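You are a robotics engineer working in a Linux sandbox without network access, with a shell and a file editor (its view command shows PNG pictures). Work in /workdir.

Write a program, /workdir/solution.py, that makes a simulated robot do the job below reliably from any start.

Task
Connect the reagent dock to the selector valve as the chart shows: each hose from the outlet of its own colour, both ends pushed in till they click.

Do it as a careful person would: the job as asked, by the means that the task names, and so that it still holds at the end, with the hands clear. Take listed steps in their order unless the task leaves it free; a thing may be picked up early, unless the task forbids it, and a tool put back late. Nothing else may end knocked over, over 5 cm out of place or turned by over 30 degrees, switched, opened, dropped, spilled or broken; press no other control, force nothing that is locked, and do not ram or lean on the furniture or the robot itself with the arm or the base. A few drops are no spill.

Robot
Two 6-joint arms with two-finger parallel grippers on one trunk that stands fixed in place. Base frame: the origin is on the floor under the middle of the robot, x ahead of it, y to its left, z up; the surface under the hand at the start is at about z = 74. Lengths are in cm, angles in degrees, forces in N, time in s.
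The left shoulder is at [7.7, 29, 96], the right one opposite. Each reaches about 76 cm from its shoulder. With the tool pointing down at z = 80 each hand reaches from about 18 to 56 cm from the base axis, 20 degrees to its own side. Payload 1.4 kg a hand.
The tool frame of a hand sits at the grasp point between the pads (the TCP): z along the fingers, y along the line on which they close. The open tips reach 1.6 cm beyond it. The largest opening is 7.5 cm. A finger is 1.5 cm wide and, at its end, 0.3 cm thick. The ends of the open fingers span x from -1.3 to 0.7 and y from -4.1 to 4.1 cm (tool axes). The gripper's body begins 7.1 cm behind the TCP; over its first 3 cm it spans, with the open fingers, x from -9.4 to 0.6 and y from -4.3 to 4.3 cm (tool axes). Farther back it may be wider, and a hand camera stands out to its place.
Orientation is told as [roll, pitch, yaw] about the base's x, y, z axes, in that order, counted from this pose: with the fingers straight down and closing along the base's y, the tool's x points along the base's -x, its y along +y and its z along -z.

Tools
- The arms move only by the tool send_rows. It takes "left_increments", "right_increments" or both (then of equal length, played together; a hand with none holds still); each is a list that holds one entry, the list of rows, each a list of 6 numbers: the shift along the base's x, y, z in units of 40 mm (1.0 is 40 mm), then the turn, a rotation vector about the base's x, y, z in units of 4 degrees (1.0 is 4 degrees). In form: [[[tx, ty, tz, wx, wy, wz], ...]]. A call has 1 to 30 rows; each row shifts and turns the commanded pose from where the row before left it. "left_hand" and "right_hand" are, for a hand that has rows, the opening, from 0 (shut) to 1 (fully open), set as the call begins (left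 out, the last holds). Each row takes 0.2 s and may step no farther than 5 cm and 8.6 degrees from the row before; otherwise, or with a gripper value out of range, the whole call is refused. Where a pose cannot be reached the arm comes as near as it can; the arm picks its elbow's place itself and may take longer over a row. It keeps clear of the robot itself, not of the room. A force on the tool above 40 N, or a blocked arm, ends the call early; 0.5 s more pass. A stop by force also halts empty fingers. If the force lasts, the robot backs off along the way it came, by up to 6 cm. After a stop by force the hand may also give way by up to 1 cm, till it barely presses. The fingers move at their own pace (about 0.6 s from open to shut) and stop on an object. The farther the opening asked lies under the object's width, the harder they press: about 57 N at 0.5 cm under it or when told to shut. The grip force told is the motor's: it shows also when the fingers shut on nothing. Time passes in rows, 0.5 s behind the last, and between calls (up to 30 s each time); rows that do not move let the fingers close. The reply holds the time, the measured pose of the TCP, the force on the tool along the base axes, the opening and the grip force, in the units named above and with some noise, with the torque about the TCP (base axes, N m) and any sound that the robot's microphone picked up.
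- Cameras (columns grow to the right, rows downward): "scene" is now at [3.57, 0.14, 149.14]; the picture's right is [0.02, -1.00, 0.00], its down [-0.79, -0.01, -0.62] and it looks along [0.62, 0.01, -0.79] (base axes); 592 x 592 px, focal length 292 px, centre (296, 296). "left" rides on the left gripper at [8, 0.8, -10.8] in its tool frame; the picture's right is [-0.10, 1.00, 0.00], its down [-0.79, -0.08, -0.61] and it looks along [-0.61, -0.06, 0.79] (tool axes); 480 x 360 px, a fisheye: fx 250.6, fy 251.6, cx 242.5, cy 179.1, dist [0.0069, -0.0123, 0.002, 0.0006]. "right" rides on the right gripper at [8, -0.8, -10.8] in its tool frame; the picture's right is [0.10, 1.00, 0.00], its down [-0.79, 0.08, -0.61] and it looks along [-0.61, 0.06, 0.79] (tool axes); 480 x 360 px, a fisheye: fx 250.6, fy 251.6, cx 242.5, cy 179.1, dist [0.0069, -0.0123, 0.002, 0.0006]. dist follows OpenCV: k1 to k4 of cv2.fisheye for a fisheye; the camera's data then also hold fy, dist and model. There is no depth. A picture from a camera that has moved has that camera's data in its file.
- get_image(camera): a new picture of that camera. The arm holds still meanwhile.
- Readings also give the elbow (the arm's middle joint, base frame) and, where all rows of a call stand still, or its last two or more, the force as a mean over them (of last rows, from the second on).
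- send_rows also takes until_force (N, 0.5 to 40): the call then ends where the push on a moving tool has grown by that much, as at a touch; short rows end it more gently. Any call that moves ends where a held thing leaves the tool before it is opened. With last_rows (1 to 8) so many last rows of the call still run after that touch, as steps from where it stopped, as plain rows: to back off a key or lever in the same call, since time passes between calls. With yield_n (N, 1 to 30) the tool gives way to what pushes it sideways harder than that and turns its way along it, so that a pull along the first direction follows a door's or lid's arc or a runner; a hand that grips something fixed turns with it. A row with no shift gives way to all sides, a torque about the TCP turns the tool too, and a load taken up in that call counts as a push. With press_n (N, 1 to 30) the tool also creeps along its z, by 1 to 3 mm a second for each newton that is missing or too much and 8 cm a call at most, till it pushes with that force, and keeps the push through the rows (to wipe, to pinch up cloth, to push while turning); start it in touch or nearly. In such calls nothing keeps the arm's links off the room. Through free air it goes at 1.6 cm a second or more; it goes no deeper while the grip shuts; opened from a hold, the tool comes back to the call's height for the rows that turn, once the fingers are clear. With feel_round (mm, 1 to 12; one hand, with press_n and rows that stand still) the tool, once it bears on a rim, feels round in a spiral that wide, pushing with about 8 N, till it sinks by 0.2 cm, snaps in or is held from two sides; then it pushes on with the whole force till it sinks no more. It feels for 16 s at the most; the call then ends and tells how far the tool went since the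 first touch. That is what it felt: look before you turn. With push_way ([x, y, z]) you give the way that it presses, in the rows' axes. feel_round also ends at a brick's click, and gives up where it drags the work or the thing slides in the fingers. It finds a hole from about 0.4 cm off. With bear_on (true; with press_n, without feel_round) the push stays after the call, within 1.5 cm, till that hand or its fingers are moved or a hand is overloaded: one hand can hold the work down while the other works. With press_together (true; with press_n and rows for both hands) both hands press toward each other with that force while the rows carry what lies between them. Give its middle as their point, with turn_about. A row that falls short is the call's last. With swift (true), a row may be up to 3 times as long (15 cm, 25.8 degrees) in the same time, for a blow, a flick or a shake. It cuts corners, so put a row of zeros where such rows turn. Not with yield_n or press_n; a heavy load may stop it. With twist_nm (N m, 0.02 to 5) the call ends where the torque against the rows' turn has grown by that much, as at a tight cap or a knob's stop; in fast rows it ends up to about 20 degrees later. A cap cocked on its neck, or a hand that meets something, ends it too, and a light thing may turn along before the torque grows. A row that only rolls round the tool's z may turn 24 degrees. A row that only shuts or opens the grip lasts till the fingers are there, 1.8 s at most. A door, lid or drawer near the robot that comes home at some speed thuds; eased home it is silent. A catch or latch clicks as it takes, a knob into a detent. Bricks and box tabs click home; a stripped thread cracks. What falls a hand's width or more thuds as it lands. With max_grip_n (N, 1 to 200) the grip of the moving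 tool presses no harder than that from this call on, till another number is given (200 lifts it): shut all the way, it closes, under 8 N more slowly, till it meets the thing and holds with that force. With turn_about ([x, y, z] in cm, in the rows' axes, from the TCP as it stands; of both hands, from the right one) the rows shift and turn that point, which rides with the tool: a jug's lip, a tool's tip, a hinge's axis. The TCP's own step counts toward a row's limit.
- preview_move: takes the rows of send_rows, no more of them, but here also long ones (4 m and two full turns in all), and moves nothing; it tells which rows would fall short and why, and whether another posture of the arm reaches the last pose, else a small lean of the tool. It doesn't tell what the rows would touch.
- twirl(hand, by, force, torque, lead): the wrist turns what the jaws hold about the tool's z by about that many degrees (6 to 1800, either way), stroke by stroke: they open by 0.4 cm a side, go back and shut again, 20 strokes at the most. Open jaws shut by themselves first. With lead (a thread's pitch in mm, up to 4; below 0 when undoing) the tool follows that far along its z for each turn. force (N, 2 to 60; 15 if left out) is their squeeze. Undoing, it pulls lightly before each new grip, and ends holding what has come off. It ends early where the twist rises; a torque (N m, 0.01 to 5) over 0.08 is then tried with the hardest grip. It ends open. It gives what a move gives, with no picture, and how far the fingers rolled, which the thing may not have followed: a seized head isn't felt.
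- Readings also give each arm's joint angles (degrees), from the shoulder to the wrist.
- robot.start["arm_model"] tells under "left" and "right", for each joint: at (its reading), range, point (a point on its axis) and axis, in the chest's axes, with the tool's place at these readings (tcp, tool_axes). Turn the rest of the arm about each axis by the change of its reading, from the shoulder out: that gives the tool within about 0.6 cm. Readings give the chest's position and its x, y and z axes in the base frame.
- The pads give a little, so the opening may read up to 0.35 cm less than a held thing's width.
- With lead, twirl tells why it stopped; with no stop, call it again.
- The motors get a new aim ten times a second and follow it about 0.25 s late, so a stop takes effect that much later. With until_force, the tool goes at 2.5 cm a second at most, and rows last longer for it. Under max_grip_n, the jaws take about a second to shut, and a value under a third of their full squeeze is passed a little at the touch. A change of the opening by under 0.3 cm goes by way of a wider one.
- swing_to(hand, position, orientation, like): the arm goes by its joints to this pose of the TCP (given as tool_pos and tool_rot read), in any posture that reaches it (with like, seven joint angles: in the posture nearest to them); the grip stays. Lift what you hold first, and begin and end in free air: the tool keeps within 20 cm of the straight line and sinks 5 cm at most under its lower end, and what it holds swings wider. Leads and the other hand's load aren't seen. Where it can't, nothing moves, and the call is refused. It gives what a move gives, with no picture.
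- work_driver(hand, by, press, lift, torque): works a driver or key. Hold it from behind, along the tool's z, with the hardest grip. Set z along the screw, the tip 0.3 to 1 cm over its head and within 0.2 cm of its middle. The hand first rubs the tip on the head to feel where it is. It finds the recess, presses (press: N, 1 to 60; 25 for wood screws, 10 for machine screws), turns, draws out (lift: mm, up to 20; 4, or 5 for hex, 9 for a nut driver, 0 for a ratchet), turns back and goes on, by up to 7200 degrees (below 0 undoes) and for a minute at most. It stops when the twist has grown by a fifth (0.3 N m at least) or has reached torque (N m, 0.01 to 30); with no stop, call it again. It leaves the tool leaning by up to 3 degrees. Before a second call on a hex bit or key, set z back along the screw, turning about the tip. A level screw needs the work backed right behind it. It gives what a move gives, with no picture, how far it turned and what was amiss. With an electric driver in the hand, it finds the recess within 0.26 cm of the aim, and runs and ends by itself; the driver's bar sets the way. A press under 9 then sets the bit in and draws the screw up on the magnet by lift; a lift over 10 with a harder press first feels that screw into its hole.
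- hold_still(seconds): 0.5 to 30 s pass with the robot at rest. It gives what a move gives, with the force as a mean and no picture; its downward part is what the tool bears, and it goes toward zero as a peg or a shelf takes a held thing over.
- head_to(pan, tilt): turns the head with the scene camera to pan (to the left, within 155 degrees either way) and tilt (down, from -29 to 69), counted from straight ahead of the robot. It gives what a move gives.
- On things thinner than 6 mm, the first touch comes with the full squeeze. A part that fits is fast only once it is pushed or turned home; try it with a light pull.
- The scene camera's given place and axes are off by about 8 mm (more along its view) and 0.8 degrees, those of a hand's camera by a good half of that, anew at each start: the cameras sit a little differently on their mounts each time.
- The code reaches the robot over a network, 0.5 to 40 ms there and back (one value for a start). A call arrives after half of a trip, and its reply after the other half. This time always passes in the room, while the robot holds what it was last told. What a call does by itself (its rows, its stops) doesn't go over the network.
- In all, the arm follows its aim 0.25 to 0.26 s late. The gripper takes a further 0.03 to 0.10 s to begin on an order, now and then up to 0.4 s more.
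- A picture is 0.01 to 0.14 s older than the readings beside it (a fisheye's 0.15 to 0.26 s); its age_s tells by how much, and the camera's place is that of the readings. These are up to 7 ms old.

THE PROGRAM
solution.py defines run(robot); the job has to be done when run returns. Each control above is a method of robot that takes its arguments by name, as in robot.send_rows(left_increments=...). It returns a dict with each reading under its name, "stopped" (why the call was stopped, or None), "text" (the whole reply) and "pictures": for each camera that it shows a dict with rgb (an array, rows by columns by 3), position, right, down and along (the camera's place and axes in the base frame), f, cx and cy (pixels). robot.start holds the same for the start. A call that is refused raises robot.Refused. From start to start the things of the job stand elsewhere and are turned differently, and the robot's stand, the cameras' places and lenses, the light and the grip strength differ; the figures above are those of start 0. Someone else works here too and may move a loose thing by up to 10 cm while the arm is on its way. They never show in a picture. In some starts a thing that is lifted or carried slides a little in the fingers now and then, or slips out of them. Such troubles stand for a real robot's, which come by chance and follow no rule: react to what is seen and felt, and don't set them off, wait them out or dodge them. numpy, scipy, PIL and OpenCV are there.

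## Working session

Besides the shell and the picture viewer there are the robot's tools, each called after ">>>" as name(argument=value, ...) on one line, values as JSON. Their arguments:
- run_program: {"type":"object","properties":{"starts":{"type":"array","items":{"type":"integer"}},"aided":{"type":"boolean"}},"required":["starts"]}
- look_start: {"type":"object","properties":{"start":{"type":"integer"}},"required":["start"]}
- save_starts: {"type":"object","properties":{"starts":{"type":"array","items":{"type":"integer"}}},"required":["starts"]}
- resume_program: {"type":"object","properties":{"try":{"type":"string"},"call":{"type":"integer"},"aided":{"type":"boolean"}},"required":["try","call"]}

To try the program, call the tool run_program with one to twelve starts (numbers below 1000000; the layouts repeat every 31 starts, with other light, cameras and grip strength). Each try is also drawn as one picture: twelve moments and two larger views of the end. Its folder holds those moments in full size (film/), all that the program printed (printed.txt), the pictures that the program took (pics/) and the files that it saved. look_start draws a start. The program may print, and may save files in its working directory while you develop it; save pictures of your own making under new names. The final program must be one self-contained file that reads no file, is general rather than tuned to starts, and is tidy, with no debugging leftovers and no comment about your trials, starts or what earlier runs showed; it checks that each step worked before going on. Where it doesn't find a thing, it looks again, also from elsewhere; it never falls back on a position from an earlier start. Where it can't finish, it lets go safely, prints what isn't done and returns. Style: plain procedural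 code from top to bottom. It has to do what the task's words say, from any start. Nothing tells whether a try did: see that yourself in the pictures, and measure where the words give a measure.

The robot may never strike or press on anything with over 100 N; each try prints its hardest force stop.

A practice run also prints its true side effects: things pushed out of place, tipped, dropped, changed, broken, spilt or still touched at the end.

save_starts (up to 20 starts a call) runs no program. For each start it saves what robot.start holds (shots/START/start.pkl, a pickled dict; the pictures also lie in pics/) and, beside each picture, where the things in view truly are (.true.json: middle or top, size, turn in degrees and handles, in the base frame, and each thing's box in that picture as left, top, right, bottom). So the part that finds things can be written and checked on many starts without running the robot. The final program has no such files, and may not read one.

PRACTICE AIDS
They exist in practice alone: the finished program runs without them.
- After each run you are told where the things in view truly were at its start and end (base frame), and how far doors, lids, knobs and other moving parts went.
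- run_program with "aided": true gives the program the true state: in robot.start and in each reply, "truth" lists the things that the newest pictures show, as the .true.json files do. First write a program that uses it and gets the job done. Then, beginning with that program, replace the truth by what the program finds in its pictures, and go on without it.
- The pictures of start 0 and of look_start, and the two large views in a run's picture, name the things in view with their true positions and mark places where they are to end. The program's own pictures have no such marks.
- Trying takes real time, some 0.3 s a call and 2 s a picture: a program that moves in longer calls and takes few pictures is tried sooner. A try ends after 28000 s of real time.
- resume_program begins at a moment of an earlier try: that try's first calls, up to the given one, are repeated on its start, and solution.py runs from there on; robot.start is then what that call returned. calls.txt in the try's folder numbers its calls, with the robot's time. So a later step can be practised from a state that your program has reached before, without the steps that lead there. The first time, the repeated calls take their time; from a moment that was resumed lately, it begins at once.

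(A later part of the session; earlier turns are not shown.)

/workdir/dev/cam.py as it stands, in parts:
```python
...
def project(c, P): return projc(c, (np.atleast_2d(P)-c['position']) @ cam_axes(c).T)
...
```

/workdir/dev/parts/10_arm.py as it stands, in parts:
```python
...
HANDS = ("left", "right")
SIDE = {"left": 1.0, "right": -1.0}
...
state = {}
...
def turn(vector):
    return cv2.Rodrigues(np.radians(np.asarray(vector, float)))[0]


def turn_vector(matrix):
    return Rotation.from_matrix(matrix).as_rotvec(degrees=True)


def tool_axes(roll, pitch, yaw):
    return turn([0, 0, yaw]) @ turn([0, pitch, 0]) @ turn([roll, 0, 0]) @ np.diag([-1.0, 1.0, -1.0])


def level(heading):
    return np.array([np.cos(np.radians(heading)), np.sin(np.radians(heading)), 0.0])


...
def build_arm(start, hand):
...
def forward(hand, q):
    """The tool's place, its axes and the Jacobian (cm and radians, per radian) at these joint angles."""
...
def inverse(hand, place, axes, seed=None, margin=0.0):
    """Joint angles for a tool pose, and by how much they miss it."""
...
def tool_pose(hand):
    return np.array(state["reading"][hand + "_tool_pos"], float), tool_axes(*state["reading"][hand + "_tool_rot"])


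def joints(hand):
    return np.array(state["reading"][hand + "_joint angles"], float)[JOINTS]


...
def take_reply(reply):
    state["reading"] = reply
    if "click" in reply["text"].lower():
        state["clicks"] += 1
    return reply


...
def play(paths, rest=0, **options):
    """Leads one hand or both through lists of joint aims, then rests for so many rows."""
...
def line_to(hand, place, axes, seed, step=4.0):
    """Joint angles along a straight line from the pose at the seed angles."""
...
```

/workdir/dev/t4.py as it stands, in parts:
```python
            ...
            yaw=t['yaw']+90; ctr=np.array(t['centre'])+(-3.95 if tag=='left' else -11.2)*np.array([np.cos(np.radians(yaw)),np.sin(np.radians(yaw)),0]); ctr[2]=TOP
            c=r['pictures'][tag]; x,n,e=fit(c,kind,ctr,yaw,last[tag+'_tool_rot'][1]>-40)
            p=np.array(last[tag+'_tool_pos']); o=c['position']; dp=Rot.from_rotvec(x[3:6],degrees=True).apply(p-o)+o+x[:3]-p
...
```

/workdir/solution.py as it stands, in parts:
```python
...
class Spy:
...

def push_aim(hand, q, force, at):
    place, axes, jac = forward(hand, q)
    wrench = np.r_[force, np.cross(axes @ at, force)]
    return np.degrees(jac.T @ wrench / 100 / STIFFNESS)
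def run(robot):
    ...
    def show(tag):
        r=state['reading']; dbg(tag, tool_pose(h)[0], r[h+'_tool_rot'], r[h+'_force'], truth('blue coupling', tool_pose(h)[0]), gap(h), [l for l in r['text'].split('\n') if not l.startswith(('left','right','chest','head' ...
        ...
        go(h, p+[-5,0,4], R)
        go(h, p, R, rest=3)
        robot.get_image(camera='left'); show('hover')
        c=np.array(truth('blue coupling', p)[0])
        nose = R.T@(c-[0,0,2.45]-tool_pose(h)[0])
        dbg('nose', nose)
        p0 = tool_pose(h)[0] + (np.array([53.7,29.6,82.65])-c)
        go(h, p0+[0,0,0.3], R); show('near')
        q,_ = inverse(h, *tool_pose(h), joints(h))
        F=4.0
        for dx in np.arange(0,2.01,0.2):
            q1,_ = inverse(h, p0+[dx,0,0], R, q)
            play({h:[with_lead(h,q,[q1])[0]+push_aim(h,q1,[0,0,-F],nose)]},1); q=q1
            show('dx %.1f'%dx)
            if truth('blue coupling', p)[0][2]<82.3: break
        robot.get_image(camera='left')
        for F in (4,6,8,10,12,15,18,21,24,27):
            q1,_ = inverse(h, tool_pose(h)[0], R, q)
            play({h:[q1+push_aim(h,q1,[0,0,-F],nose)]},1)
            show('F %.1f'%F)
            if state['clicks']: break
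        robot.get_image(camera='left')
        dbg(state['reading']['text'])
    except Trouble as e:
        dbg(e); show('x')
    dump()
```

```bash
cd /workdir; d=$(ls -d runs/* | tail -1); cat $d/dbg.txt
```

```text
   40   14.9 hover [53.02 29.26 85.35] [0.1, -62.5, 1.7] [-7.5, -1.3, 1.9] ([54.4, 29.2, 83.3], 162.0, 3) 1.19 []
   40   14.9 nose [ 3.38 -0.11  3.27]
   44   16.2 near [52.47 29.49 85.12] [-0.2, -63.2, 2.0] [6.2, -1.3, -3.9] ([53.8, 29.4, 82.9], 162.0, 2) 1.19 []
   49   17.4 dx 0.0 [52.07 29.61 84.48] [0.2, -62.7, 1.8] [0.1, -2.2, 9.8] ([53.5, 29.4, 82.7], 162.0, 2) 1.19 []
   51   18.3 dx 0.2 [52.19 29.51 84.49] [0.1, -62.1, 1.8] [-8.6, -0.5, 8.8] ([53.6, 29.4, 82.6], 162.0, 3) 1.19 []
   54   19.2 dx 0.4 [52.29 29.52 84.47] [0.1, -61.8, 1.8] [-10.0, -1.8, 10.4] ([53.7, 29.4, 82.6], 162.0, 3) 1.19 []
   58   20.1 dx 0.6 [52.55 29.51 84.48] [0.1, -61.8, 1.8] [-11.0, -0.3, 9.3] ([53.9, 29.4, 82.6], 162.0, 3) 1.19 []
   60   21.0 dx 0.8 [52.72 29.53 84.48] [0.1, -61.8, 1.8] [-10.4, -1.6, 8.9] ([54.1, 29.4, 82.6], 161.0, 3) 1.19 []
   63   21.9 dx 1.0 [52.92 29.49 84.46] [0.1, -61.7, 1.8] [-10.2, -0.3, 8.5] ([54.3, 29.4, 82.6], 161.0, 3) 1.19 []
   65   22.9 dx 1.2 [53.22 29.45 84.16] [0.0, -61.5, 1.8] [-5.3, -0.3, 5.3] ([54.6, 29.4, 82.3], 161.0, 3) 1.19 []
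   68   23.8 dx 1.4 [53.23 29.48 84.1 ] [0.0, -61.3, 1.8] [-7.9, -0.5, 5.9] ([54.6, 29.4, 82.2], 161.0, 3) 1.19 []
   71   24.7 F 4.0 [53.21 29.36 84.14] [0.0, -61.6, 1.7] [3.3, -0.4, 5.8] ([54.6, 29.4, 82.2], 161.0, 3) 1.19 []
   74   25.6 F 6.0 [53.16 29.29 84.07] [-0.1, -61.7, 1.7] [3.0, -0.1, 6.6] ([54.6, 29.4, 82.2], 161.0, 3) 1.19 []
   75   26.6 F 8.0 [53.11 29.31 83.98] [0.0, -61.7, 1.6] [2.7, 0.4, 7.6] ([54.6, 29.4, 82.2], 161.0, 3) 1.18 []
   78   27.5 F 10.0 [53.03 29.27 83.6 ] [0.0, -61.5, 1.6] [5.5, -0.1, 8.2] ([54.6, 29.4, 82.0], 161.0, 3) 1.18 []
   81   28.4 F 12.0 [52.91 29.23 83.3 ] [0.0, -61.5, 1.6] [4.0, 0.5, 11.1] ([54.6, 29.4, 81.9], 161.0, 2) 1.18 []
   84   29.8 the arm was stopped: stopped in row 2 (left hand): the arm was blocked; the commanded pose is now the measured one
   84   29.8 x [53.17 29.26 83.75] [-0.2, -62.7, 1.8] [-0.8, 0.1, 2.6] ([54.6, 29.4, 81.8], 161.0, 2) 1.18 ['stops so far: 1', 'stopped in row 2 (left hand): the arm was blocked; the commanded pose is now the measured one']
```

```bash
cd /workdir; cat > dev/lib.py <<'E'
import pickle,sys,glob,os
exec(open('/workdir/dev/parts/10_arm.py').read())
np.set_printoptions(precision=2,suppress=True,linewidth=220)
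def load(d):
    L=pickle.load(open(f'/workdir/runs/{d}/log.pkl','rb'))
    state.update(reading=L[0][2],clicks=0)
    if 'arm_model' in L[0][2]:
        for h in HANDS: state[h]=build_arm(L[0][2],h)
    return L
E
python3 - <<'E'
import sys; sys.path.insert(0,'dev')
from lib import *
L=load('012_start0'); h='left'
p,R,_=forward(h,state[h]['aim'])
for n,kw,r in L[1:]:
    if n!='send_rows': continue
    for row in kw[h+'_increments'][0]:
        p=p+4*np.array(row[:3]); R=turn(4*np.array(row[3:]))@R
    state['reading']=r
    P,A=tool_pose(h); q,_=inverse(h,p,R,joints(h))
    print(p-P, turn_vector(R@A.T), q-joints(h), r[h+'_force'], r[h+'_torque'], len(kw[h+'_increments'][0]))
print(state[h]['point'],state[h]['tcp'])
E
```

```text
[-0.    0.12 -0.47] [ 1.28  0.2  -1.62] [ 0.6   1.35  0.34 -0.87  1.03 -0.85] [1.2, -0.4, 3.7] [0.0, 0.09, 0.16] 16
[ 0.06  0.04 -0.43] [ 0.92 -0.21 -1.13] [ 0.47  1.24  0.09 -1.02  0.96 -0.44] [0.7, -0.1, 4.4] [0.01, 0.1, 0.06] 3
[ 0.66 -0.69 -0.84] [-1.28 -0.85 -0.24] [-0.01  1.57 -1.01 -2.16 -0.18 -0.38] [-5.4, 5.1, 7.2] [-0.16, -0.02, 0.02] 5
[ 0.28 -0.5  -0.75] [-0.86  0.15 -0.2 ] [ 0.09  1.57 -0.91 -1.26 -0.58 -0.38] [-2.2, 3.0, 5.3] [-0.11, -0.03, 0.08] 4
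[-0.39 -0.14  0.75] [-0.13  1.06 -0.15] [ 0.44 -0.92 -0.83  2.43 -0.87  0.04] [0.5, 0.8, -4.7] [-0.09, -0.18, 0.0] 3
[-0.2   0.61 -0.84] [-0.35  0.45  1.74] [-0.63  1.17  0.71 -1.33  0.83  0.81] [-0.4, -2.7, 5.4] [0.04, 0.18, -0.15] 19
[0.98 0.5  0.3 ] [-0.15 -1.82 -0.21] [-0.96  1.42 -1.04 -2.17 -0.99 -0.47] [-7.5, -1.3, 1.9] [0.03, 0.17, 0.03] 5
[0.22 0.42 1.26] [ 0.38 -2.49 -0.53] [-0.84 -1.38  0.84 -1.95 -1.04 -0.96] [6.2, -1.3, -3.9] [0.0, 0.19, 0.15] 3
[-2.33  0.65 -3.69] [0.64 6.99 0.42] [-0.74  2.71  1.35  3.05  0.02 -0.58] [0.1, -2.2, 9.8] [-0.03, 0.15, 0.08] 3
[-1.93  0.2  -3.67] [0.16 7.68 0.01] [-0.19  3.01 -0.35  4.97 -0.25 -0.13] [-8.6, -0.5, 8.8] [-0.04, -0.06, -0.03] 2
[-1.83  0.19 -3.66] [0.17 7.39 0.01] [-0.2   3.2  -0.36  4.49 -0.15 -0.14] [-10.0, -1.8, 10.4] [-0.02, -0.07, 0.04] 2
[-1.89  0.2  -3.69] [0.17 7.4  0.01] [-0.3   3.2  -0.16  4.4  -0.26 -0.14] [-11.0, -0.3, 9.3] [-0.02, -0.04, -0.01] 2
[-1.87  0.18 -3.7 ] [0.17 7.41 0.01] [-0.21  3.2  -0.17  4.32 -0.16 -0.14] [-10.4, -1.6, 8.9] [-0.02, -0.04, 0.03] 2
[-1.87  0.22 -3.7 ] [0.17 7.31 0.01] [-0.22  3.2  -0.18  4.34 -0.27 -0.15] [-10.2, -0.3, 8.5] [-0.03, -0.02, 0.01] 2
[-1.97  0.26 -3.41] [0.23 7.12 0.09] [-0.33  2.49  0.22  4.35 -0.08 -0.15] [-5.3, -0.3, 5.3] [-0.01, -0.14, 0.02] 2
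[-1.79  0.23 -3.37] [0.24 6.93 0.09] [-0.23  2.69 -0.19  4.38 -0.08 -0.15] [-7.9, -0.5, 5.9] [-0.01, -0.12, 0.04] 2
[-2.27  0.16 -3.16] [0.24 5.7  0.21] [-0.08  1.84  2.02  1.79  0.15  0.02] [3.3, -0.4, 5.8] [0.02, 0.02, 0.01] 2
[-3.5   0.15 -4.51] [0.42 9.34 0.25] [0.02 2.3  2.35 4.75 0.28 0.1 ] [3.0, -0.1, 6.6] [-0.02, -0.02, -0.05] 2
[-4.82  0.1  -5.86] [ 0.51 12.88  0.21] [0.24 2.94 2.89 7.01 0.34 0.14] [2.7, 0.4, 7.6] [-0.06, -0.06, -0.04] 2
[-6.19  0.19 -6.85] [ 0.61 16.21  0.17] [0.11 3.22 3.34 9.62 0.27 0.12] [5.5, -0.1, 8.2] [-0.03, -0.08, -0.06] 2
[-7.61  0.23 -8.1 ] [ 0.74 19.72  0.12] [ 0.08  4.06  3.7  12.02  0.28  0.14] [4.0, 0.5, 11.1] [-0.05, -0.03, -0.04] 2
[-10.27   0.23 -10.45] [ 0.97 26.18  0.02] [ 0.26  5.72  4.68 15.74  0.27  0.15] [-0.8, 0.1, 2.6] [0.02, -0.01, 0.02] 2
[[  6.01  30.01  91.91]
 [  7.75  29.03  96.  ]
 [ 12.61  26.32 121.81]
 [ 34.62  14.02 122.27]
 [ 38.15  12.05 114.92]
 [ 34.74  13.95 111.35]] [30.46 13.89 98.21]
```

```bash
cd /workdir; cat > dev/parts/dbg.py <<'E'

import pickle as _pk, time as _tm, os as _os
LOG = []
REPLAY = None
_T0 = _tm.time()
def dbg(*a):
    with open('dbg.txt', 'a') as f:
        with np.printoptions(precision=2, suppress=True, linewidth=250):
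            print('%4d %5.0f %6.1f' % (len(LOG)-1, _tm.time()-_T0, state.get('reading', {}).get('t', 0)), *[round(float(x),2) if isinstance(x,(float,np.floating)) else x for x in a], file=f)
class Spy:
    def __init__(s, robot):
        s.r = robot; s.Refused = robot.Refused; s.old = []
        if REPLAY: s.old = _pk.load(open('/workdir/%s/log.pkl' % REPLAY[0], 'rb'))[:REPLAY[1]+1]
        s.start = s.old[0][2] if s.old else robot.start
        LOG.append(('start', {}, s.start)); s.truth = s.start.get('truth', [])
    def __getattr__(s, name):
        def call(**kw):
            if len(LOG) < len(s.old):
                n, kw, r = s.old[len(LOG)]
                assert n == name, (n, name, len(LOG))
            else:
                r = getattr(s.r, name)(**kw)
            LOG.append((name, kw, r)); s.truth = r.get('truth', [])
            return r
        return call
def truth(name, near):
    ts = sorted([t for t in state['robot'].truth if t['name']==name], key=lambda t: np.linalg.norm(np.array(t['centre'])-near))
    return (ts[0]['centre'], ts[0]['yaw'], ts[0]['tilt']) if ts else None
def dump(): _pk.dump(LOG, open('log.pkl', 'wb'))
def extra(): return [l for l in state['reading']['text'].split('\n') if not l.startswith(('left_','right_','left j','right j','chest','head','t:'))]
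E
python3 - <<'E'
s=open('/workdir/solution.py').read()
body=s[s.index('def push_aim'):]
body=body.replace("for F in (4,6,8,10,12,15,18,21,24,27):","for F in (4,6,8,10,12,13,14,15,16,17,18,19,20,21,22,23,24,25,26,27,28):")
open('/workdir/dev/e1.py','w').write("REPLAY=('runs/012_start0',23)\n"+body)
E
cat dev/parts/10_arm.py dev/parts/dbg.py dev/e1.py > solution.py; tail -4 runs/012_start0/calls.txt
```

```text
21 26.6 s send_rows
22 27.5 s send_rows
23 28.4 s send_rows
24 29.8 s send_rows
```

>>> resume_program(try="runs/012_start0", call=23, aided=true)

```text
start 0: the program ran to its end; ended at 30 s after 1 calls; force stops 0; side effects: line blue hose a is still touched; picture: runs/013_start0/film.png
truly, at the start (base frame, cm): blue hose middle [32.1, -3.8, 74.4]; blue coupling middle [29.7, 22.5, 74.7], turned -12.0 degrees; blue coupling middle [34.5, -30.3, 74.6], turned -11.0 degrees; green hose middle [45.4, -6.1, 74.3]; green coupling middle [42.5, 20.5, 74.7], turned 2.0 degrees; green coupling middle [48.5, -32.6, 74.6], turned -5.0 degrees; red hose middle [32.3, 6.8, 74.3]; red coupling middle [32.2, 33.8, 74.7], turned 10.0 degrees; red coupling middle [29.7, -20.0, 74.6], turned 1.0 degrees; purple hose middle [45.0, 3.2, 74.3]; purple coupling middle [45.2, 30.5, 74.7], turned 0.0 degrees; purple coupling middle [44.0, -23.9, 74.6], turned -2.0 degrees; orange hose middle [40.0, 11.6, 74.3]; orange coupling middle [39.5, 38.9, 74.7], turned 2.0 degrees; orange coupling middle [41.0, -15.6, 74.6], turned 2.0 degrees; reagent dock middle [59.0, 19.1, 77.3], turned -88.0 degrees
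truly, at the end (base frame, cm): blue hose middle [48.2, 10.4, 79.3]; blue coupling middle [54.6, 29.4, 81.8], turned 161.0 degrees; blue coupling middle [37.1, -13.0, 74.6], turned 163.0 degrees; green hose middle [45.4, -6.1, 74.3]; green coupling middle [42.5, 20.5, 74.7], turned 2.0 degrees; green coupling middle [48.5, -32.6, 74.6], turned -5.0 degrees; red hose middle [32.3, 6.8, 74.3]; red coupling middle [32.2, 33.8, 74.7], turned 11.0 degrees; red coupling middle [29.7, -20.0, 74.6], turned 1.0 degrees; purple hose middle [45.0, 3.2, 74.3]; purple coupling middle [45.2, 30.5, 74.7], turned 0.0 degrees; purple coupling middle [44.0, -23.9, 74.6], turned -2.0 degrees; orange hose middle [40.0, 11.6, 74.3]; orange coupling middle [39.6, 38.9, 74.7], turned 3.0 degrees; orange coupling middle [41.0, -15.6, 74.6], turned 2.0 degrees; reagent dock middle [59.0, 19.1, 77.3], turned -88.0 degrees
```

```bash
cd /workdir; d=$(ls -d runs/* | tail -1); tail -22 $d/dbg.txt
```

```text
   8    71   14.9 hover [53.02 29.26 85.35] [0.1, -62.5, 1.7] [-7.5, -1.3, 1.9] ([54.4, 29.2, 83.3], 162.0, 3) 1.19 []
   8    71   14.9 nose [ 3.38 -0.11  3.27]
   9    71   16.2 near [52.47 29.49 85.12] [-0.2, -63.2, 2.0] [6.2, -1.3, -3.9] ([53.8, 29.4, 82.9], 162.0, 2) 1.19 []
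  10    71   17.4 dx 0.0 [52.07 29.61 84.48] [0.2, -62.7, 1.8] [0.1, -2.2, 9.8] ([53.5, 29.4, 82.7], 162.0, 2) 1.19 []
  11    71   18.3 dx 0.2 [52.19 29.51 84.49] [0.1, -62.1, 1.8] [-8.6, -0.5, 8.8] ([53.6, 29.4, 82.6], 162.0, 3) 1.19 []
  12    71   19.2 dx 0.4 [52.29 29.52 84.47] [0.1, -61.8, 1.8] [-10.0, -1.8, 10.4] ([53.7, 29.4, 82.6], 162.0, 3) 1.19 []
  13    71   20.1 dx 0.6 [52.55 29.51 84.48] [0.1, -61.8, 1.8] [-11.0, -0.3, 9.3] ([53.9, 29.4, 82.6], 162.0, 3) 1.19 []
  14    71   21.0 dx 0.8 [52.72 29.53 84.48] [0.1, -61.8, 1.8] [-10.4, -1.6, 8.9] ([54.1, 29.4, 82.6], 161.0, 3) 1.19 []
  15    71   21.9 dx 1.0 [52.92 29.49 84.46] [0.1, -61.7, 1.8] [-10.2, -0.3, 8.5] ([54.3, 29.4, 82.6], 161.0, 3) 1.19 []
  16    71   22.9 dx 1.2 [53.22 29.45 84.16] [0.0, -61.5, 1.8] [-5.3, -0.3, 5.3] ([54.6, 29.4, 82.3], 161.0, 3) 1.19 []
  17    71   23.8 dx 1.4 [53.23 29.48 84.1 ] [0.0, -61.3, 1.8] [-7.9, -0.5, 5.9] ([54.6, 29.4, 82.2], 161.0, 3) 1.19 []
  19    71   24.7 F 4.0 [53.21 29.36 84.14] [0.0, -61.6, 1.7] [3.3, -0.4, 5.8] ([54.6, 29.4, 82.2], 161.0, 3) 1.19 []
  20    71   25.6 F 6.0 [53.16 29.29 84.07] [-0.1, -61.7, 1.7] [3.0, -0.1, 6.6] ([54.6, 29.4, 82.2], 161.0, 3) 1.19 []
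  21    71   26.6 F 8.0 [53.11 29.31 83.98] [0.0, -61.7, 1.6] [2.7, 0.4, 7.6] ([54.6, 29.4, 82.2], 161.0, 3) 1.18 []
  22    71   27.5 F 10.0 [53.03 29.27 83.6 ] [0.0, -61.5, 1.6] [5.5, -0.1, 8.2] ([54.6, 29.4, 82.0], 161.0, 3) 1.18 []
  23    71   28.4 F 12.0 [52.91 29.23 83.3 ] [0.0, -61.5, 1.6] [4.0, 0.5, 11.1] ([54.6, 29.4, 81.9], 161.0, 2) 1.18 []
  24    74   29.9 the arm was stopped: stopped in row 2 (left hand): the arm was blocked; the commanded pose is now the measured one
  24    74   29.9 x [53.17 29.28 83.85] [-0.2, -62.7, 1.8] [-1.1, 0.7, 2.2] ([54.6, 29.4, 81.8], 161.0, 2) 1.19 ['stops so far: 1', 'stopped in row 2 (left hand): the arm was blocked; the commanded pose is now the measured one']
```

```bash
cd /workdir; python3 - <<'E'
s=open('/workdir/dev/e1.py').read()
s=s.replace("for F in (4,6,8,10,12,13,14,15,16,17,18,19,20,21,22,23,24,25,26,27,28):","for F in (4,6,8,10,12):")
s=s.replace("""            if state['clicks']: break
""","""            if state['clicks']: break
        for k in range(2):
            take_reply(robot.send_rows(left_increments=[[[0]*6]*8], press_n=20, push_way=[0,0,-1])); show('press')
""")
open('/workdir/dev/e2.py','w').write(s)
E
cat dev/parts/10_arm.py dev/parts/dbg.py dev/e2.py > solution.py
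```

```text
(no output)
```

>>> resume_program(try="runs/012_start0", call=23, aided=true)

```text
start 0: the program ran to its end; ended at 33 s after 3 calls; force stops 0; side effects: line blue hose a is still touched; picture: runs/014_start0/film.png
truly, at the start (base frame, cm): blue hose middle [32.1, -3.8, 74.4]; blue coupling middle [29.7, 22.5, 74.7], turned -12.0 degrees; blue coupling middle [34.5, -30.3, 74.6], turned -11.0 degrees; green hose middle [45.4, -6.1, 74.3]; green coupling middle [42.5, 20.5, 74.7], turned 2.0 degrees; green coupling middle [48.5, -32.6, 74.6], turned -5.0 degrees; red hose middle [32.3, 6.8, 74.3]; red coupling middle [32.2, 33.8, 74.7], turned 10.0 degrees; red coupling middle [29.7, -20.0, 74.6], turned 1.0 degrees; purple hose middle [45.0, 3.2, 74.3]; purple coupling middle [45.2, 30.5, 74.7], turned 0.0 degrees; purple coupling middle [44.0, -23.9, 74.6], turned -2.0 degrees; orange hose middle [40.0, 11.6, 74.3]; orange coupling middle [39.5, 38.9, 74.7], turned 2.0 degrees; orange coupling middle [41.0, -15.6, 74.6], turned 2.0 degrees; reagent dock middle [59.0, 19.1, 77.3], turned -88.0 degrees
truly, at the end (base frame, cm): blue hose middle [48.2, 10.4, 79.0]; blue coupling middle [54.5, 29.4, 81.4], turned 161.0 degrees; blue coupling middle [37.1, -13.0, 74.6], turned 163.0 degrees; green hose middle [45.4, -6.1, 74.3]; green coupling middle [42.5, 20.5, 74.7], turned 2.0 degrees; green coupling middle [48.5, -32.6, 74.6], turned -5.0 degrees; red hose middle [32.3, 6.8, 74.3]; red coupling middle [32.2, 33.8, 74.7], turned 11.0 degrees; red coupling middle [29.7, -20.0, 74.6], turned 1.0 degrees; purple hose middle [45.0, 3.2, 74.3]; purple coupling middle [45.2, 30.5, 74.7], turned 0.0 degrees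; purple coupling middle [44.0, -23.9, 74.6], turned -2.0 degrees; orange hose middle [40.0, 11.6, 74.3]; orange coupling middle [39.6, 38.9, 74.7], turned 3.0 degrees; orange coupling middle [41.0, -15.6, 74.6], turned 2.0 degrees; reagent dock middle [59.0, 19.1, 77.3], turned -88.0 degrees
```

```bash
cd /workdir; d=$(ls -d runs/* | tail -1); tail -n +17 $d/dbg.txt
```

```text
  24     5   30.6 press [52.88 29.27 82.6 ] [-0.1, -62.4, 1.7] [-9.0, 0.6, 22.7] ([54.5, 29.4, 81.4], 161.0, 1) 1.19 ['heard: snap']
  25     8   32.8 press [52.88 29.22 82.61] [-0.1, -62.5, 1.7] [-8.9, -0.4, 23.0] ([54.5, 29.4, 81.4], 161.0, 1) 1.19 []
  26    10   32.8 t: 32.8
left_tool_pos: [52.88, 29.22, 82.61]
left_tool_rot: [-0.1, -62.5, 1.7]
left_force: [-8.9, -0.4, 23.0]
left_mean force: [-8.99, 0.63, 22.82]
left_torque: [-0.1, 0.26, -0.05]
left_finger_gap: 1.19
left_finger_force: 56.8
left_joint angles: [1.9, 28.5, 0.0, 134.1, -45.0, 93.1, 1.7]
left_elbow: [20.73, 29.2, 119.22]
right_tool_pos: [30.57, -12.93, 98.23]
right_tool_rot: [0.8, -0.2, 0.9]
right_force: [0.1, 0.2, -0.4]
right_mean force: [0.05, 0.1, 0.03]
right_torque: [0.0, 0.01, 0.0]
right_finger_gap: 7.52
right_finger_force: 0.1
right_joint angles: [30.3, 13.6, 0.0, 88.8, 77.1, 89.4, 29.3]
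right_elbow: [12.94, -25.92, 121.85]
left joints allow a turn about the tool's z of: [120.0, -120.0]
chest position: [-0.05, -0.04, 96.0]
chest axes: [[1.0, 0.0, 0.0006], [0.0, 1.0, 0.0002], [-0.0006, -0.0002, 1.0]]
head pan, tilt: [1.0, 51.9]
```

```bash
cd /workdir; python3 - <<'E'
s=open('/workdir/dev/e1.py').read()
head=s[:s.index("        q,_ = inverse(h, *tool_pose(h), joints(h))\n        F=4.0")].replace("012_start0',23","012_start0',9")
open('/workdir/dev/ehead.py','w').write(head)
open('/workdir/dev/e3.py','w').write(head+"""
        take_reply(robot.send_rows(left_increments=[[[0]*6]*8], press_n=20, push_way=[0,0,-1], feel_round=10)); show('feel')
        take_reply(robot.send_rows(left_increments=[[[0]*6]*4])); show('rest')
        take_reply(robot.send_rows(left_increments=[[[0]*6]*8], press_n=20, push_way=[0,0,-1])); show('press')
        take_reply(robot.send_rows(left_increments=[[[0]*6]*4])); show('rest')
        take_reply(robot.send_rows(left_increments=[[[0]*6]*4], left_hand=0.4)); show('open')
        robot.get_image(camera='left')
    except Trouble as e:
        dbg(e); show('x')
    dump()
""")
E
cat dev/parts/10_arm.py dev/parts/dbg.py dev/e3.py > solution.py
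```

```text
(no output)
```

>>> resume_program(try="runs/012_start0", call=9, aided=true)

```text
start 0: the program ran to its end; ended at 29 s after 6 calls; force stops 0; side effects: none; picture: runs/015_start0/film.png
truly, at the start (base frame, cm): blue hose middle [32.1, -3.8, 74.4]; blue coupling middle [29.7, 22.5, 74.7], turned -12.0 degrees; blue coupling middle [34.5, -30.3, 74.6], turned -11.0 degrees; green hose middle [45.4, -6.1, 74.3]; green coupling middle [42.5, 20.5, 74.7], turned 2.0 degrees; green coupling middle [48.5, -32.6, 74.6], turned -5.0 degrees; red hose middle [32.3, 6.8, 74.3]; red coupling middle [32.2, 33.8, 74.7], turned 10.0 degrees; red coupling middle [29.7, -20.0, 74.6], turned 1.0 degrees; purple hose middle [45.0, 3.2, 74.3]; purple coupling middle [45.2, 30.5, 74.7], turned 0.0 degrees; purple coupling middle [44.0, -23.9, 74.6], turned -2.0 degrees; orange hose middle [40.0, 11.6, 74.3]; orange coupling middle [39.5, 38.9, 74.7], turned 2.0 degrees; orange coupling middle [41.0, -15.6, 74.6], turned 2.0 degrees; reagent dock middle [59.0, 19.1, 77.3], turned -88.0 degrees
truly, at the end (base frame, cm): blue hose middle [48.2, 10.5, 79.0]; blue coupling middle [54.5, 29.4, 81.4], turned 159.0 degrees; blue coupling middle [37.1, -13.0, 74.6], turned 164.0 degrees; green hose middle [45.4, -6.1, 74.3]; green coupling middle [42.5, 20.5, 74.7], turned 2.0 degrees; green coupling middle [48.5, -32.6, 74.6], turned -5.0 degrees; red hose middle [32.3, 6.8, 74.3]; red coupling middle [32.2, 33.8, 74.7], turned 11.0 degrees; red coupling middle [29.7, -20.0, 74.6], turned 1.0 degrees; purple hose middle [45.0, 3.2, 74.3]; purple coupling middle [45.2, 30.5, 74.7], turned 0.0 degrees; purple coupling middle [44.0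, -23.9, 74.6], turned -2.0 degrees; orange hose middle [40.0, 11.6, 74.3]; orange coupling middle [39.6, 38.9, 74.7], turned 3.0 degrees; orange coupling middle [41.0, -15.6, 74.6], turned 2.0 degrees; reagent dock middle [59.0, 19.1, 77.3], turned -88.0 degrees
```

```bash
cd /workdir; d=$(ls -d runs/* | tail -1); tail -n +3 $d/dbg.txt
```

```text
   9    28   16.2 near [52.47 29.49 85.12] [-0.2, -63.2, 2.0] [6.2, -1.3, -3.9] ([53.8, 29.4, 82.9], 162.0, 2) 1.19 []
  10    42   21.8 feel [52.96 29.44 83.35] [-0.6, -67.5, 2.3] [-4.5, -1.5, 5.4] ([54.4, 29.4, 81.4], 161.0, 2) 1.2 ['the left tool went since the first touch: [0.02, 0.02, -0.63]', 'heard: snap', 'stopped in row 8 (left hand): it sank and bears again, or is held from two sides; the commanded pose is now the measured one']
  11    44   23.1 rest [52.96 29.44 83.37] [-0.6, -67.5, 2.3] [-4.1, -1.4, 4.8] ([54.4, 29.4, 81.4], 161.0, 2) 1.2 []
  12    47   25.2 press [53.1  29.43 83.03] [-1.0, -70.1, 2.7] [-22.7, 0.5, 23.4] ([54.6, 29.4, 81.4], 159.0, 2) 1.2 []
  13    49   26.6 rest [53.11 29.43 83.03] [-1.1, -70.2, 2.8] [-22.1, -0.7, 23.6] ([54.6, 29.4, 81.4], 159.0, 2) 1.2 []
  14    51   28.7 open [53.08 29.36 83.34] [-1.1, -70.5, 2.8] [0.7, 1.0, -0.5] ([54.5, 29.4, 81.4], 159.0, 1) 3.0 []
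```

```bash
cd /workdir; ls shots/0 shots/0/pics; cat > dev/reach.py <<'E'
import sys; sys.path.insert(0,'dev')
from lib import *
L=load('012_start0')
print(state['left']['range'].T, state['right']['range'].T)
G=np.array([0.1,0,0.9])
def best(h,p,R):
    out=(None,1e9)
    j1=-np.degrees(np.arctan2(p[1]-29*SIDE[h],p[0]-6))
    for seed in (None,):
        q,e=inverse(h,p,R,seed,3.0)
        if e<out[1]: out=(q,e)
    return out
for a in (27,15,0):
  for hd in (90,-90):
    print('tilt',a,'heading',hd,'left hand')
    for x in (24,30,36,42,48,54):
        s=''
        for y in range(55,-31,-5):
            R=tool_axes(0,a,hd-180); p=np.array([x,y,74.7])-1.5*level(hd)-R@G
            q,e=best('left',p,R)
            lim=[j+1 for j in range(6) if min(q[j]-state['left']['range'][j,0],state['left']['range'][j,1]-q[j])<3.01]
            s+=' %4s'%('.' if e<0.1 else ''.join(map(str,lim)) or 'x')
        print(x,s)
    print('  ',''.join(' %4d'%y for y in range(55,-31,-5)))
E
python3 dev/reach.py
```

```text
shots/0:
pics
start.pkl

shots/0/pics:
000_left.json
000_left.png
000_left.true.json
000_right.json
000_right.png
000_right.true.json
000_scene.json
000_scene.png
000_scene.true.json
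[[-148.  -88.    2.  -88.    2. -118.]
 [ 173.  118.  175.   88.  178.  118.]] [[-148.  -88.    2.  -88.    2. -118.]
 [ 173.  118.  175.   88.  178.  118.]]
tilt 27 heading 90 left hand
24     6    .    .    .    .    .    .    .    .    .    .    .    x    x    4    4    4    4
30     6    .    .    .    .    .    .    .    .    .    .    4    4    4    4   34   34   34
36     .    .    .    .    .    .    .    .    .    .    .    4    4   34   34   34   34   34
42     .    .    .    .    .    .    .    .    .    .    4   34   34   34   34   34   34   34
48     .    .    .    .    .    .    .    .    .    4   34   34   34   34   34   34   34   34
54     .    .    .    .    .    .    .   34    4   34   34   34   34   34   34   34   34   34
      55   50   45   40   35   30   25   20   15   10    5    0   -5  -10  -15  -20  -25  -30
tilt 27 heading -90 left hand
24     .    .    .    .    .    .    .    .    .    .    6    6    6    6    6    6    6    6
30     .    .    .    .    .    .    .    .    .    .    6    6    6    6    6    6    6    6
36     .    .    .    .    .    .    .    .    .    .    .    6    6    6    6    6    6    6
42     x    .    .    .    .    .    .    .    .    .    .    6    6    6    6    6    6   36
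48     4    4    .    .    .    .    .    .    .    .    .    .    6    6    6    6    6    6
54    34   34   34   34    .    .    .    .    .    .    .    .    6    6    6    6    6    6
      55   50   45   40   35   30   25   20   15   10    5    0   -5  -10  -15  -20  -25  -30
tilt 15 heading 90 left hand
24     6    6    .    .    .    .    .    .    .    .    .    .    .    x    x    x    x    4
30     6    .    .    .    .    .    .    .    .    .    .    .    .    4    4    4    4    4
36     6    .    .    .    .    .    .    .    .    .    .    .    4    4    4   34   34   34
42     .    .    .    .    .    .    .    .    .    .    .    4    4   34   34   34   34   34
48     .    .    .    .    .    .    .    .    .    .    4   34   34   34   34   34   34   34
54     .    .    .    .    .    .    .    .    x    4   34   34   34   34   34   34   34   34
      55   50   45   40   35   30   25   20   15   10    5    0   -5  -10  -15  -20  -25  -30
tilt 15 heading -90 left hand
24     .    .    .    .    .    .    .    .    .    6    6    6    6    6    6    6    6    6
30     .    .    .    .    .    .    .    .    .    .    6    6    6    6    6    6    6    6
36     .    .    .    .    .    .    .    .    .    .    6    6    6    6    6    6    6    6
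42     .    .    .    .    .    .    .    .    .    .    .    6    6    6    6    6   36    6
48     4    .    .    .    .    .    .    .    .    .    .    6    6    6    6    6    6    6
54    34   34   34    .    .    .    .    .    .    .    .    .    6    6    6    6    6    6
      55   50   45   40   35   30   25   20   15   10    5    0   -5  -10  -15  -20  -25  -30
tilt 0 heading 90 left hand
24     6    6    6    .    .    .    .    .    .    .    .    .    .    .    x    x    x    x
30     6    6    .    .    .    .    .    .    .    .    .    .    .    .    x    x    x    x
36     6    .    .    .    .    .    .    .    .    .    .    .    .    3    x    x    x    x
42     6    .    .    .    .    .    .    .    .    .    .    .    x    x    x    3    3    3
48     .    .    .    .    .    .    .    .    .    .    .    x    x    3    3    3    3    3
54     .    .    .    .    .    .    .    .    .    x    x    3    3    3    3    3    3    3
      55   50   45   40   35   30   25   20   15   10    5    0   -5  -10  -15  -20  -25  -30
tilt 0 heading -90 left hand
24     .    .    .    .    .    .    .    .    6    6    6    6    6    6    6    6    6    6
30     .    .    .    .    .    .    .    .    .    6    6    6    6    6    6    6    6    6
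36     .    .    .    .    .    .    .    .    .    .    6    6    6    6    6    6   36   36
42     .    .    .    .    .    .    .    .    .    .    6    6    6    6    6   36    6    6
48     .    .    .    .    .    .    .    .    .    .    .    6    6    6    6    6    6    6
54     3    x    .    .    .    .    .    .    .    .    .    6    6    6    6    6    6    6
      55   50   45   40   35   30   25   20   15   10    5    0   -5  -10  -15  -20  -25  -30
```

```bash
cd /workdir; cat > dev/lay.py <<'E'
import sys; sys.path.insert(0,'dev')
from lib import *
from cam import *
import json
tiles=[]
for s in map(int,sys.argv[1:]):
    st=pickle.load(open(f'shots/{s}/start.pkl','rb'))
    c=st['pictures']['scene']
    X,Y=np.meshgrid(np.arange(62,18,-.17),np.arange(60,-46,-.17),indexing='ij')
    uv=project(c,np.stack([X.ravel(),Y.ravel(),np.full(X.size,74.5)],1)).reshape(*X.shape,2).astype(np.float32)
    a=cv2.remap(c['rgb'][...,::-1],uv[...,0],uv[...,1],cv2.INTER_CUBIC).copy()
    cv2.putText(a,str(s),(4,16),0,.6,(0,255,255),1); tiles.append(a)
while len(tiles)%3: tiles.append(0*a)
cv2.imwrite('v/a.png',np.vstack([np.hstack(tiles[i:i+3]) for i in range(0,len(tiles),3)]))
E
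python3 dev/lay.py $(seq 1 18)
```

```text
(no output)
```

View /workdir/v/a.png

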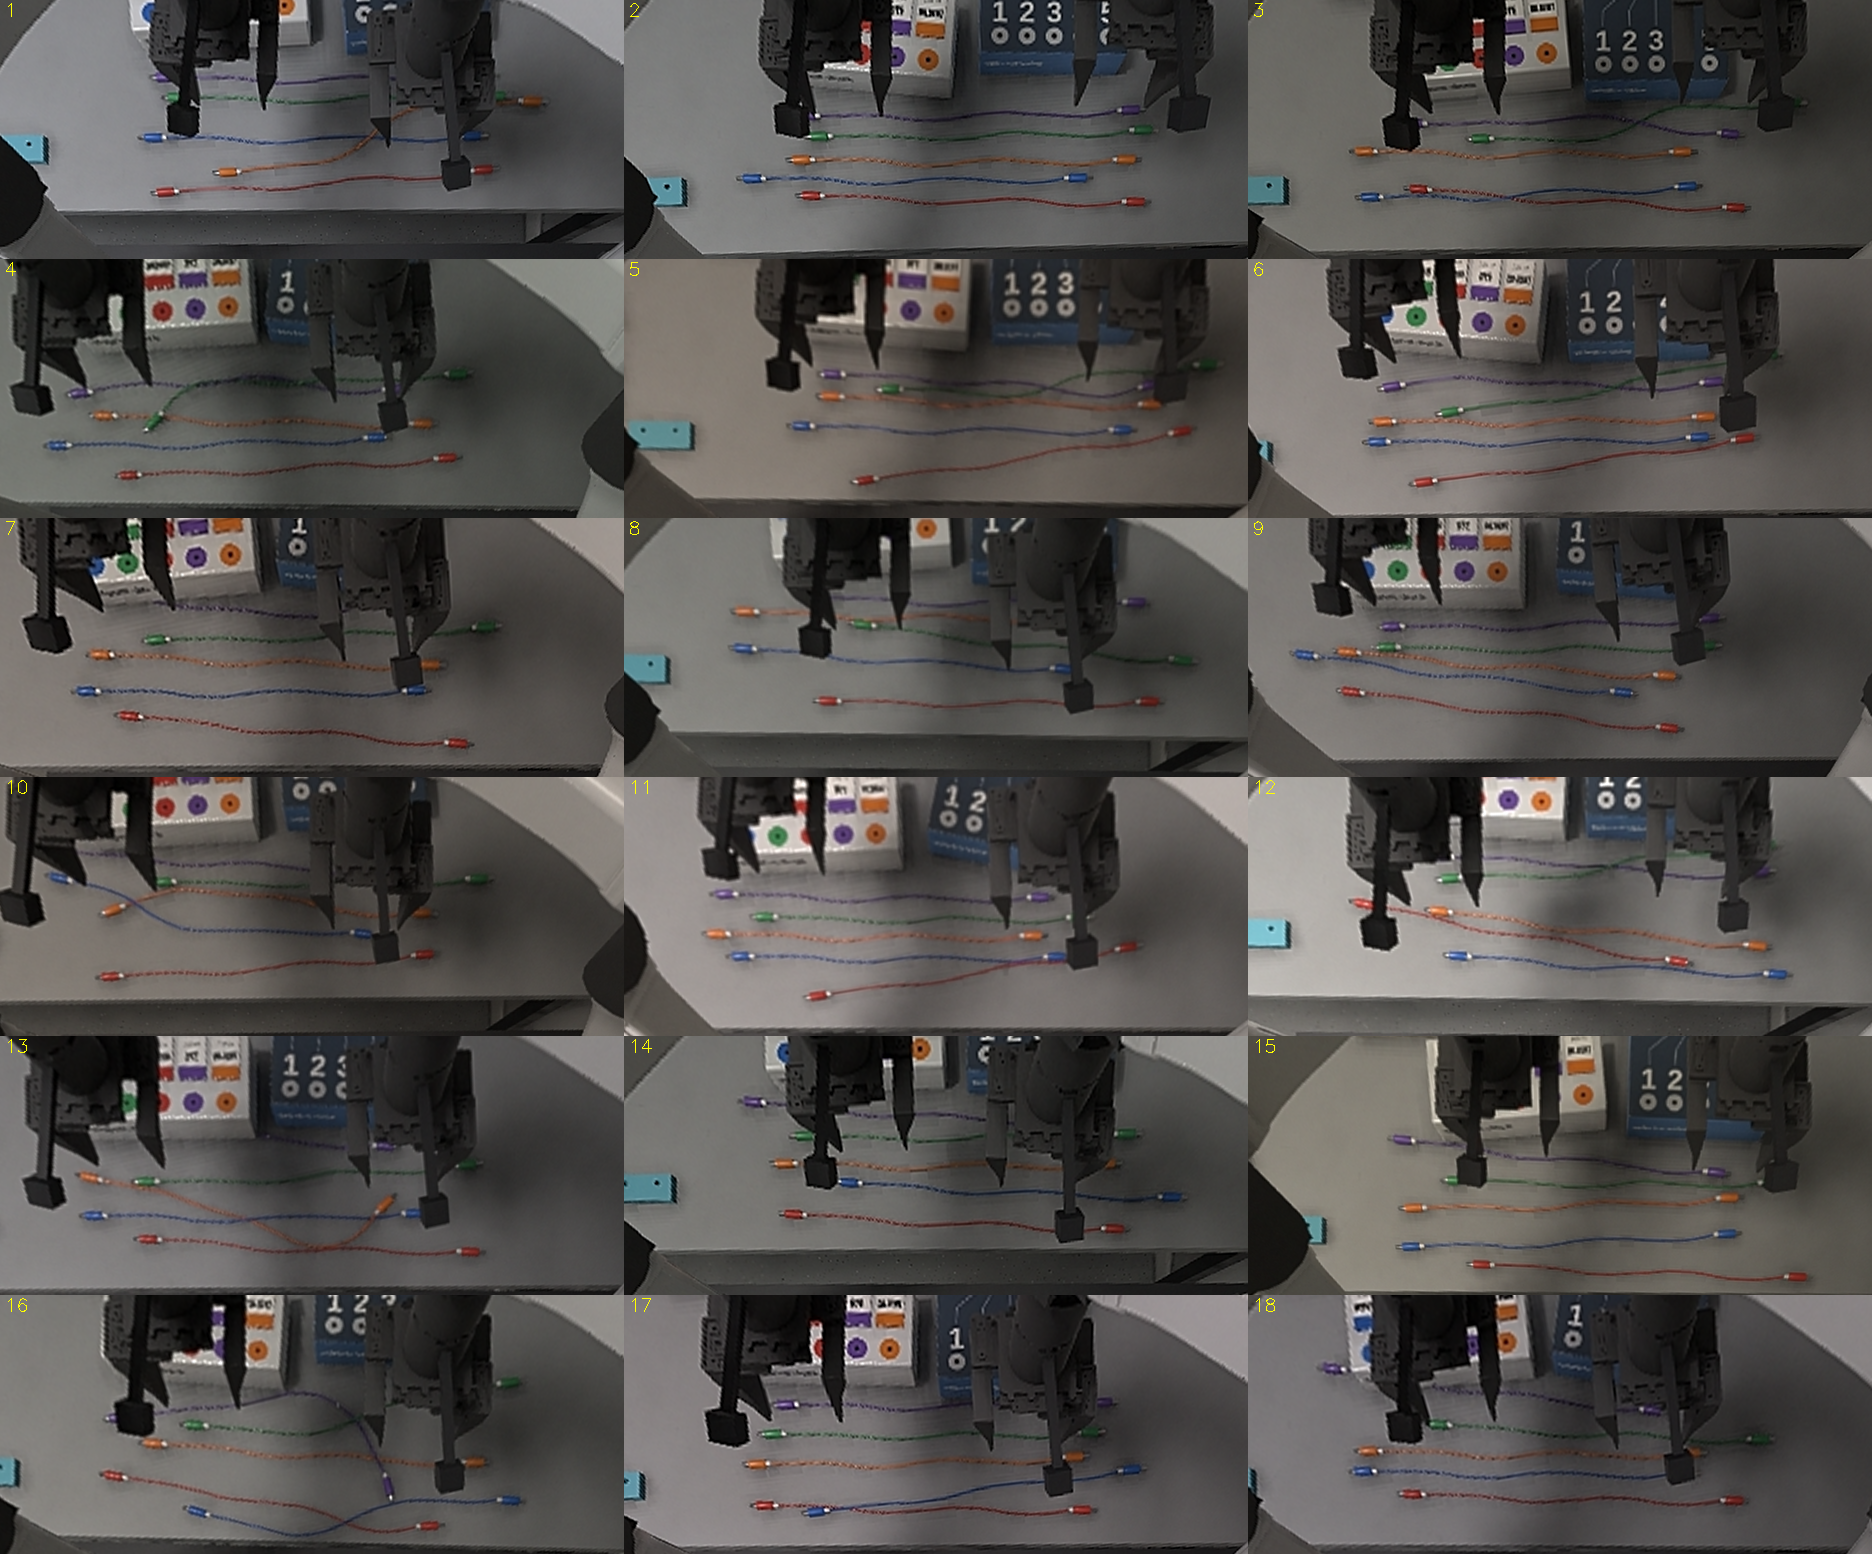

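```bash
cd /workdir; cat > dev/e4.py <<'E'
def run(robot):
    robot = Spy(robot)
    state.update(robot=robot, reading=robot.start, clicks=0)
    for h in HANDS: state[h] = build_arm(robot.start, h)
    R = tool_axes(0,0,0)
    play({h: line_to(h, np.array([28, 40*SIDE[h], 100.]), R, joints(h)) for h in HANDS}, 3)
    robot.head_to(pan=0, tilt=52)
    robot.get_image(camera='scene')
    for h in HANDS: robot.get_image(camera=h)
    play({h: [] for h in HANDS}, 5, left_hand=0.4, right_hand=0.4)
    for h in HANDS: robot.get_image(camera=h)
    dump()
E
cat dev/parts/10_arm.py dev/parts/dbg.py dev/e4.py > solution.py
```

```text
(no output)
```

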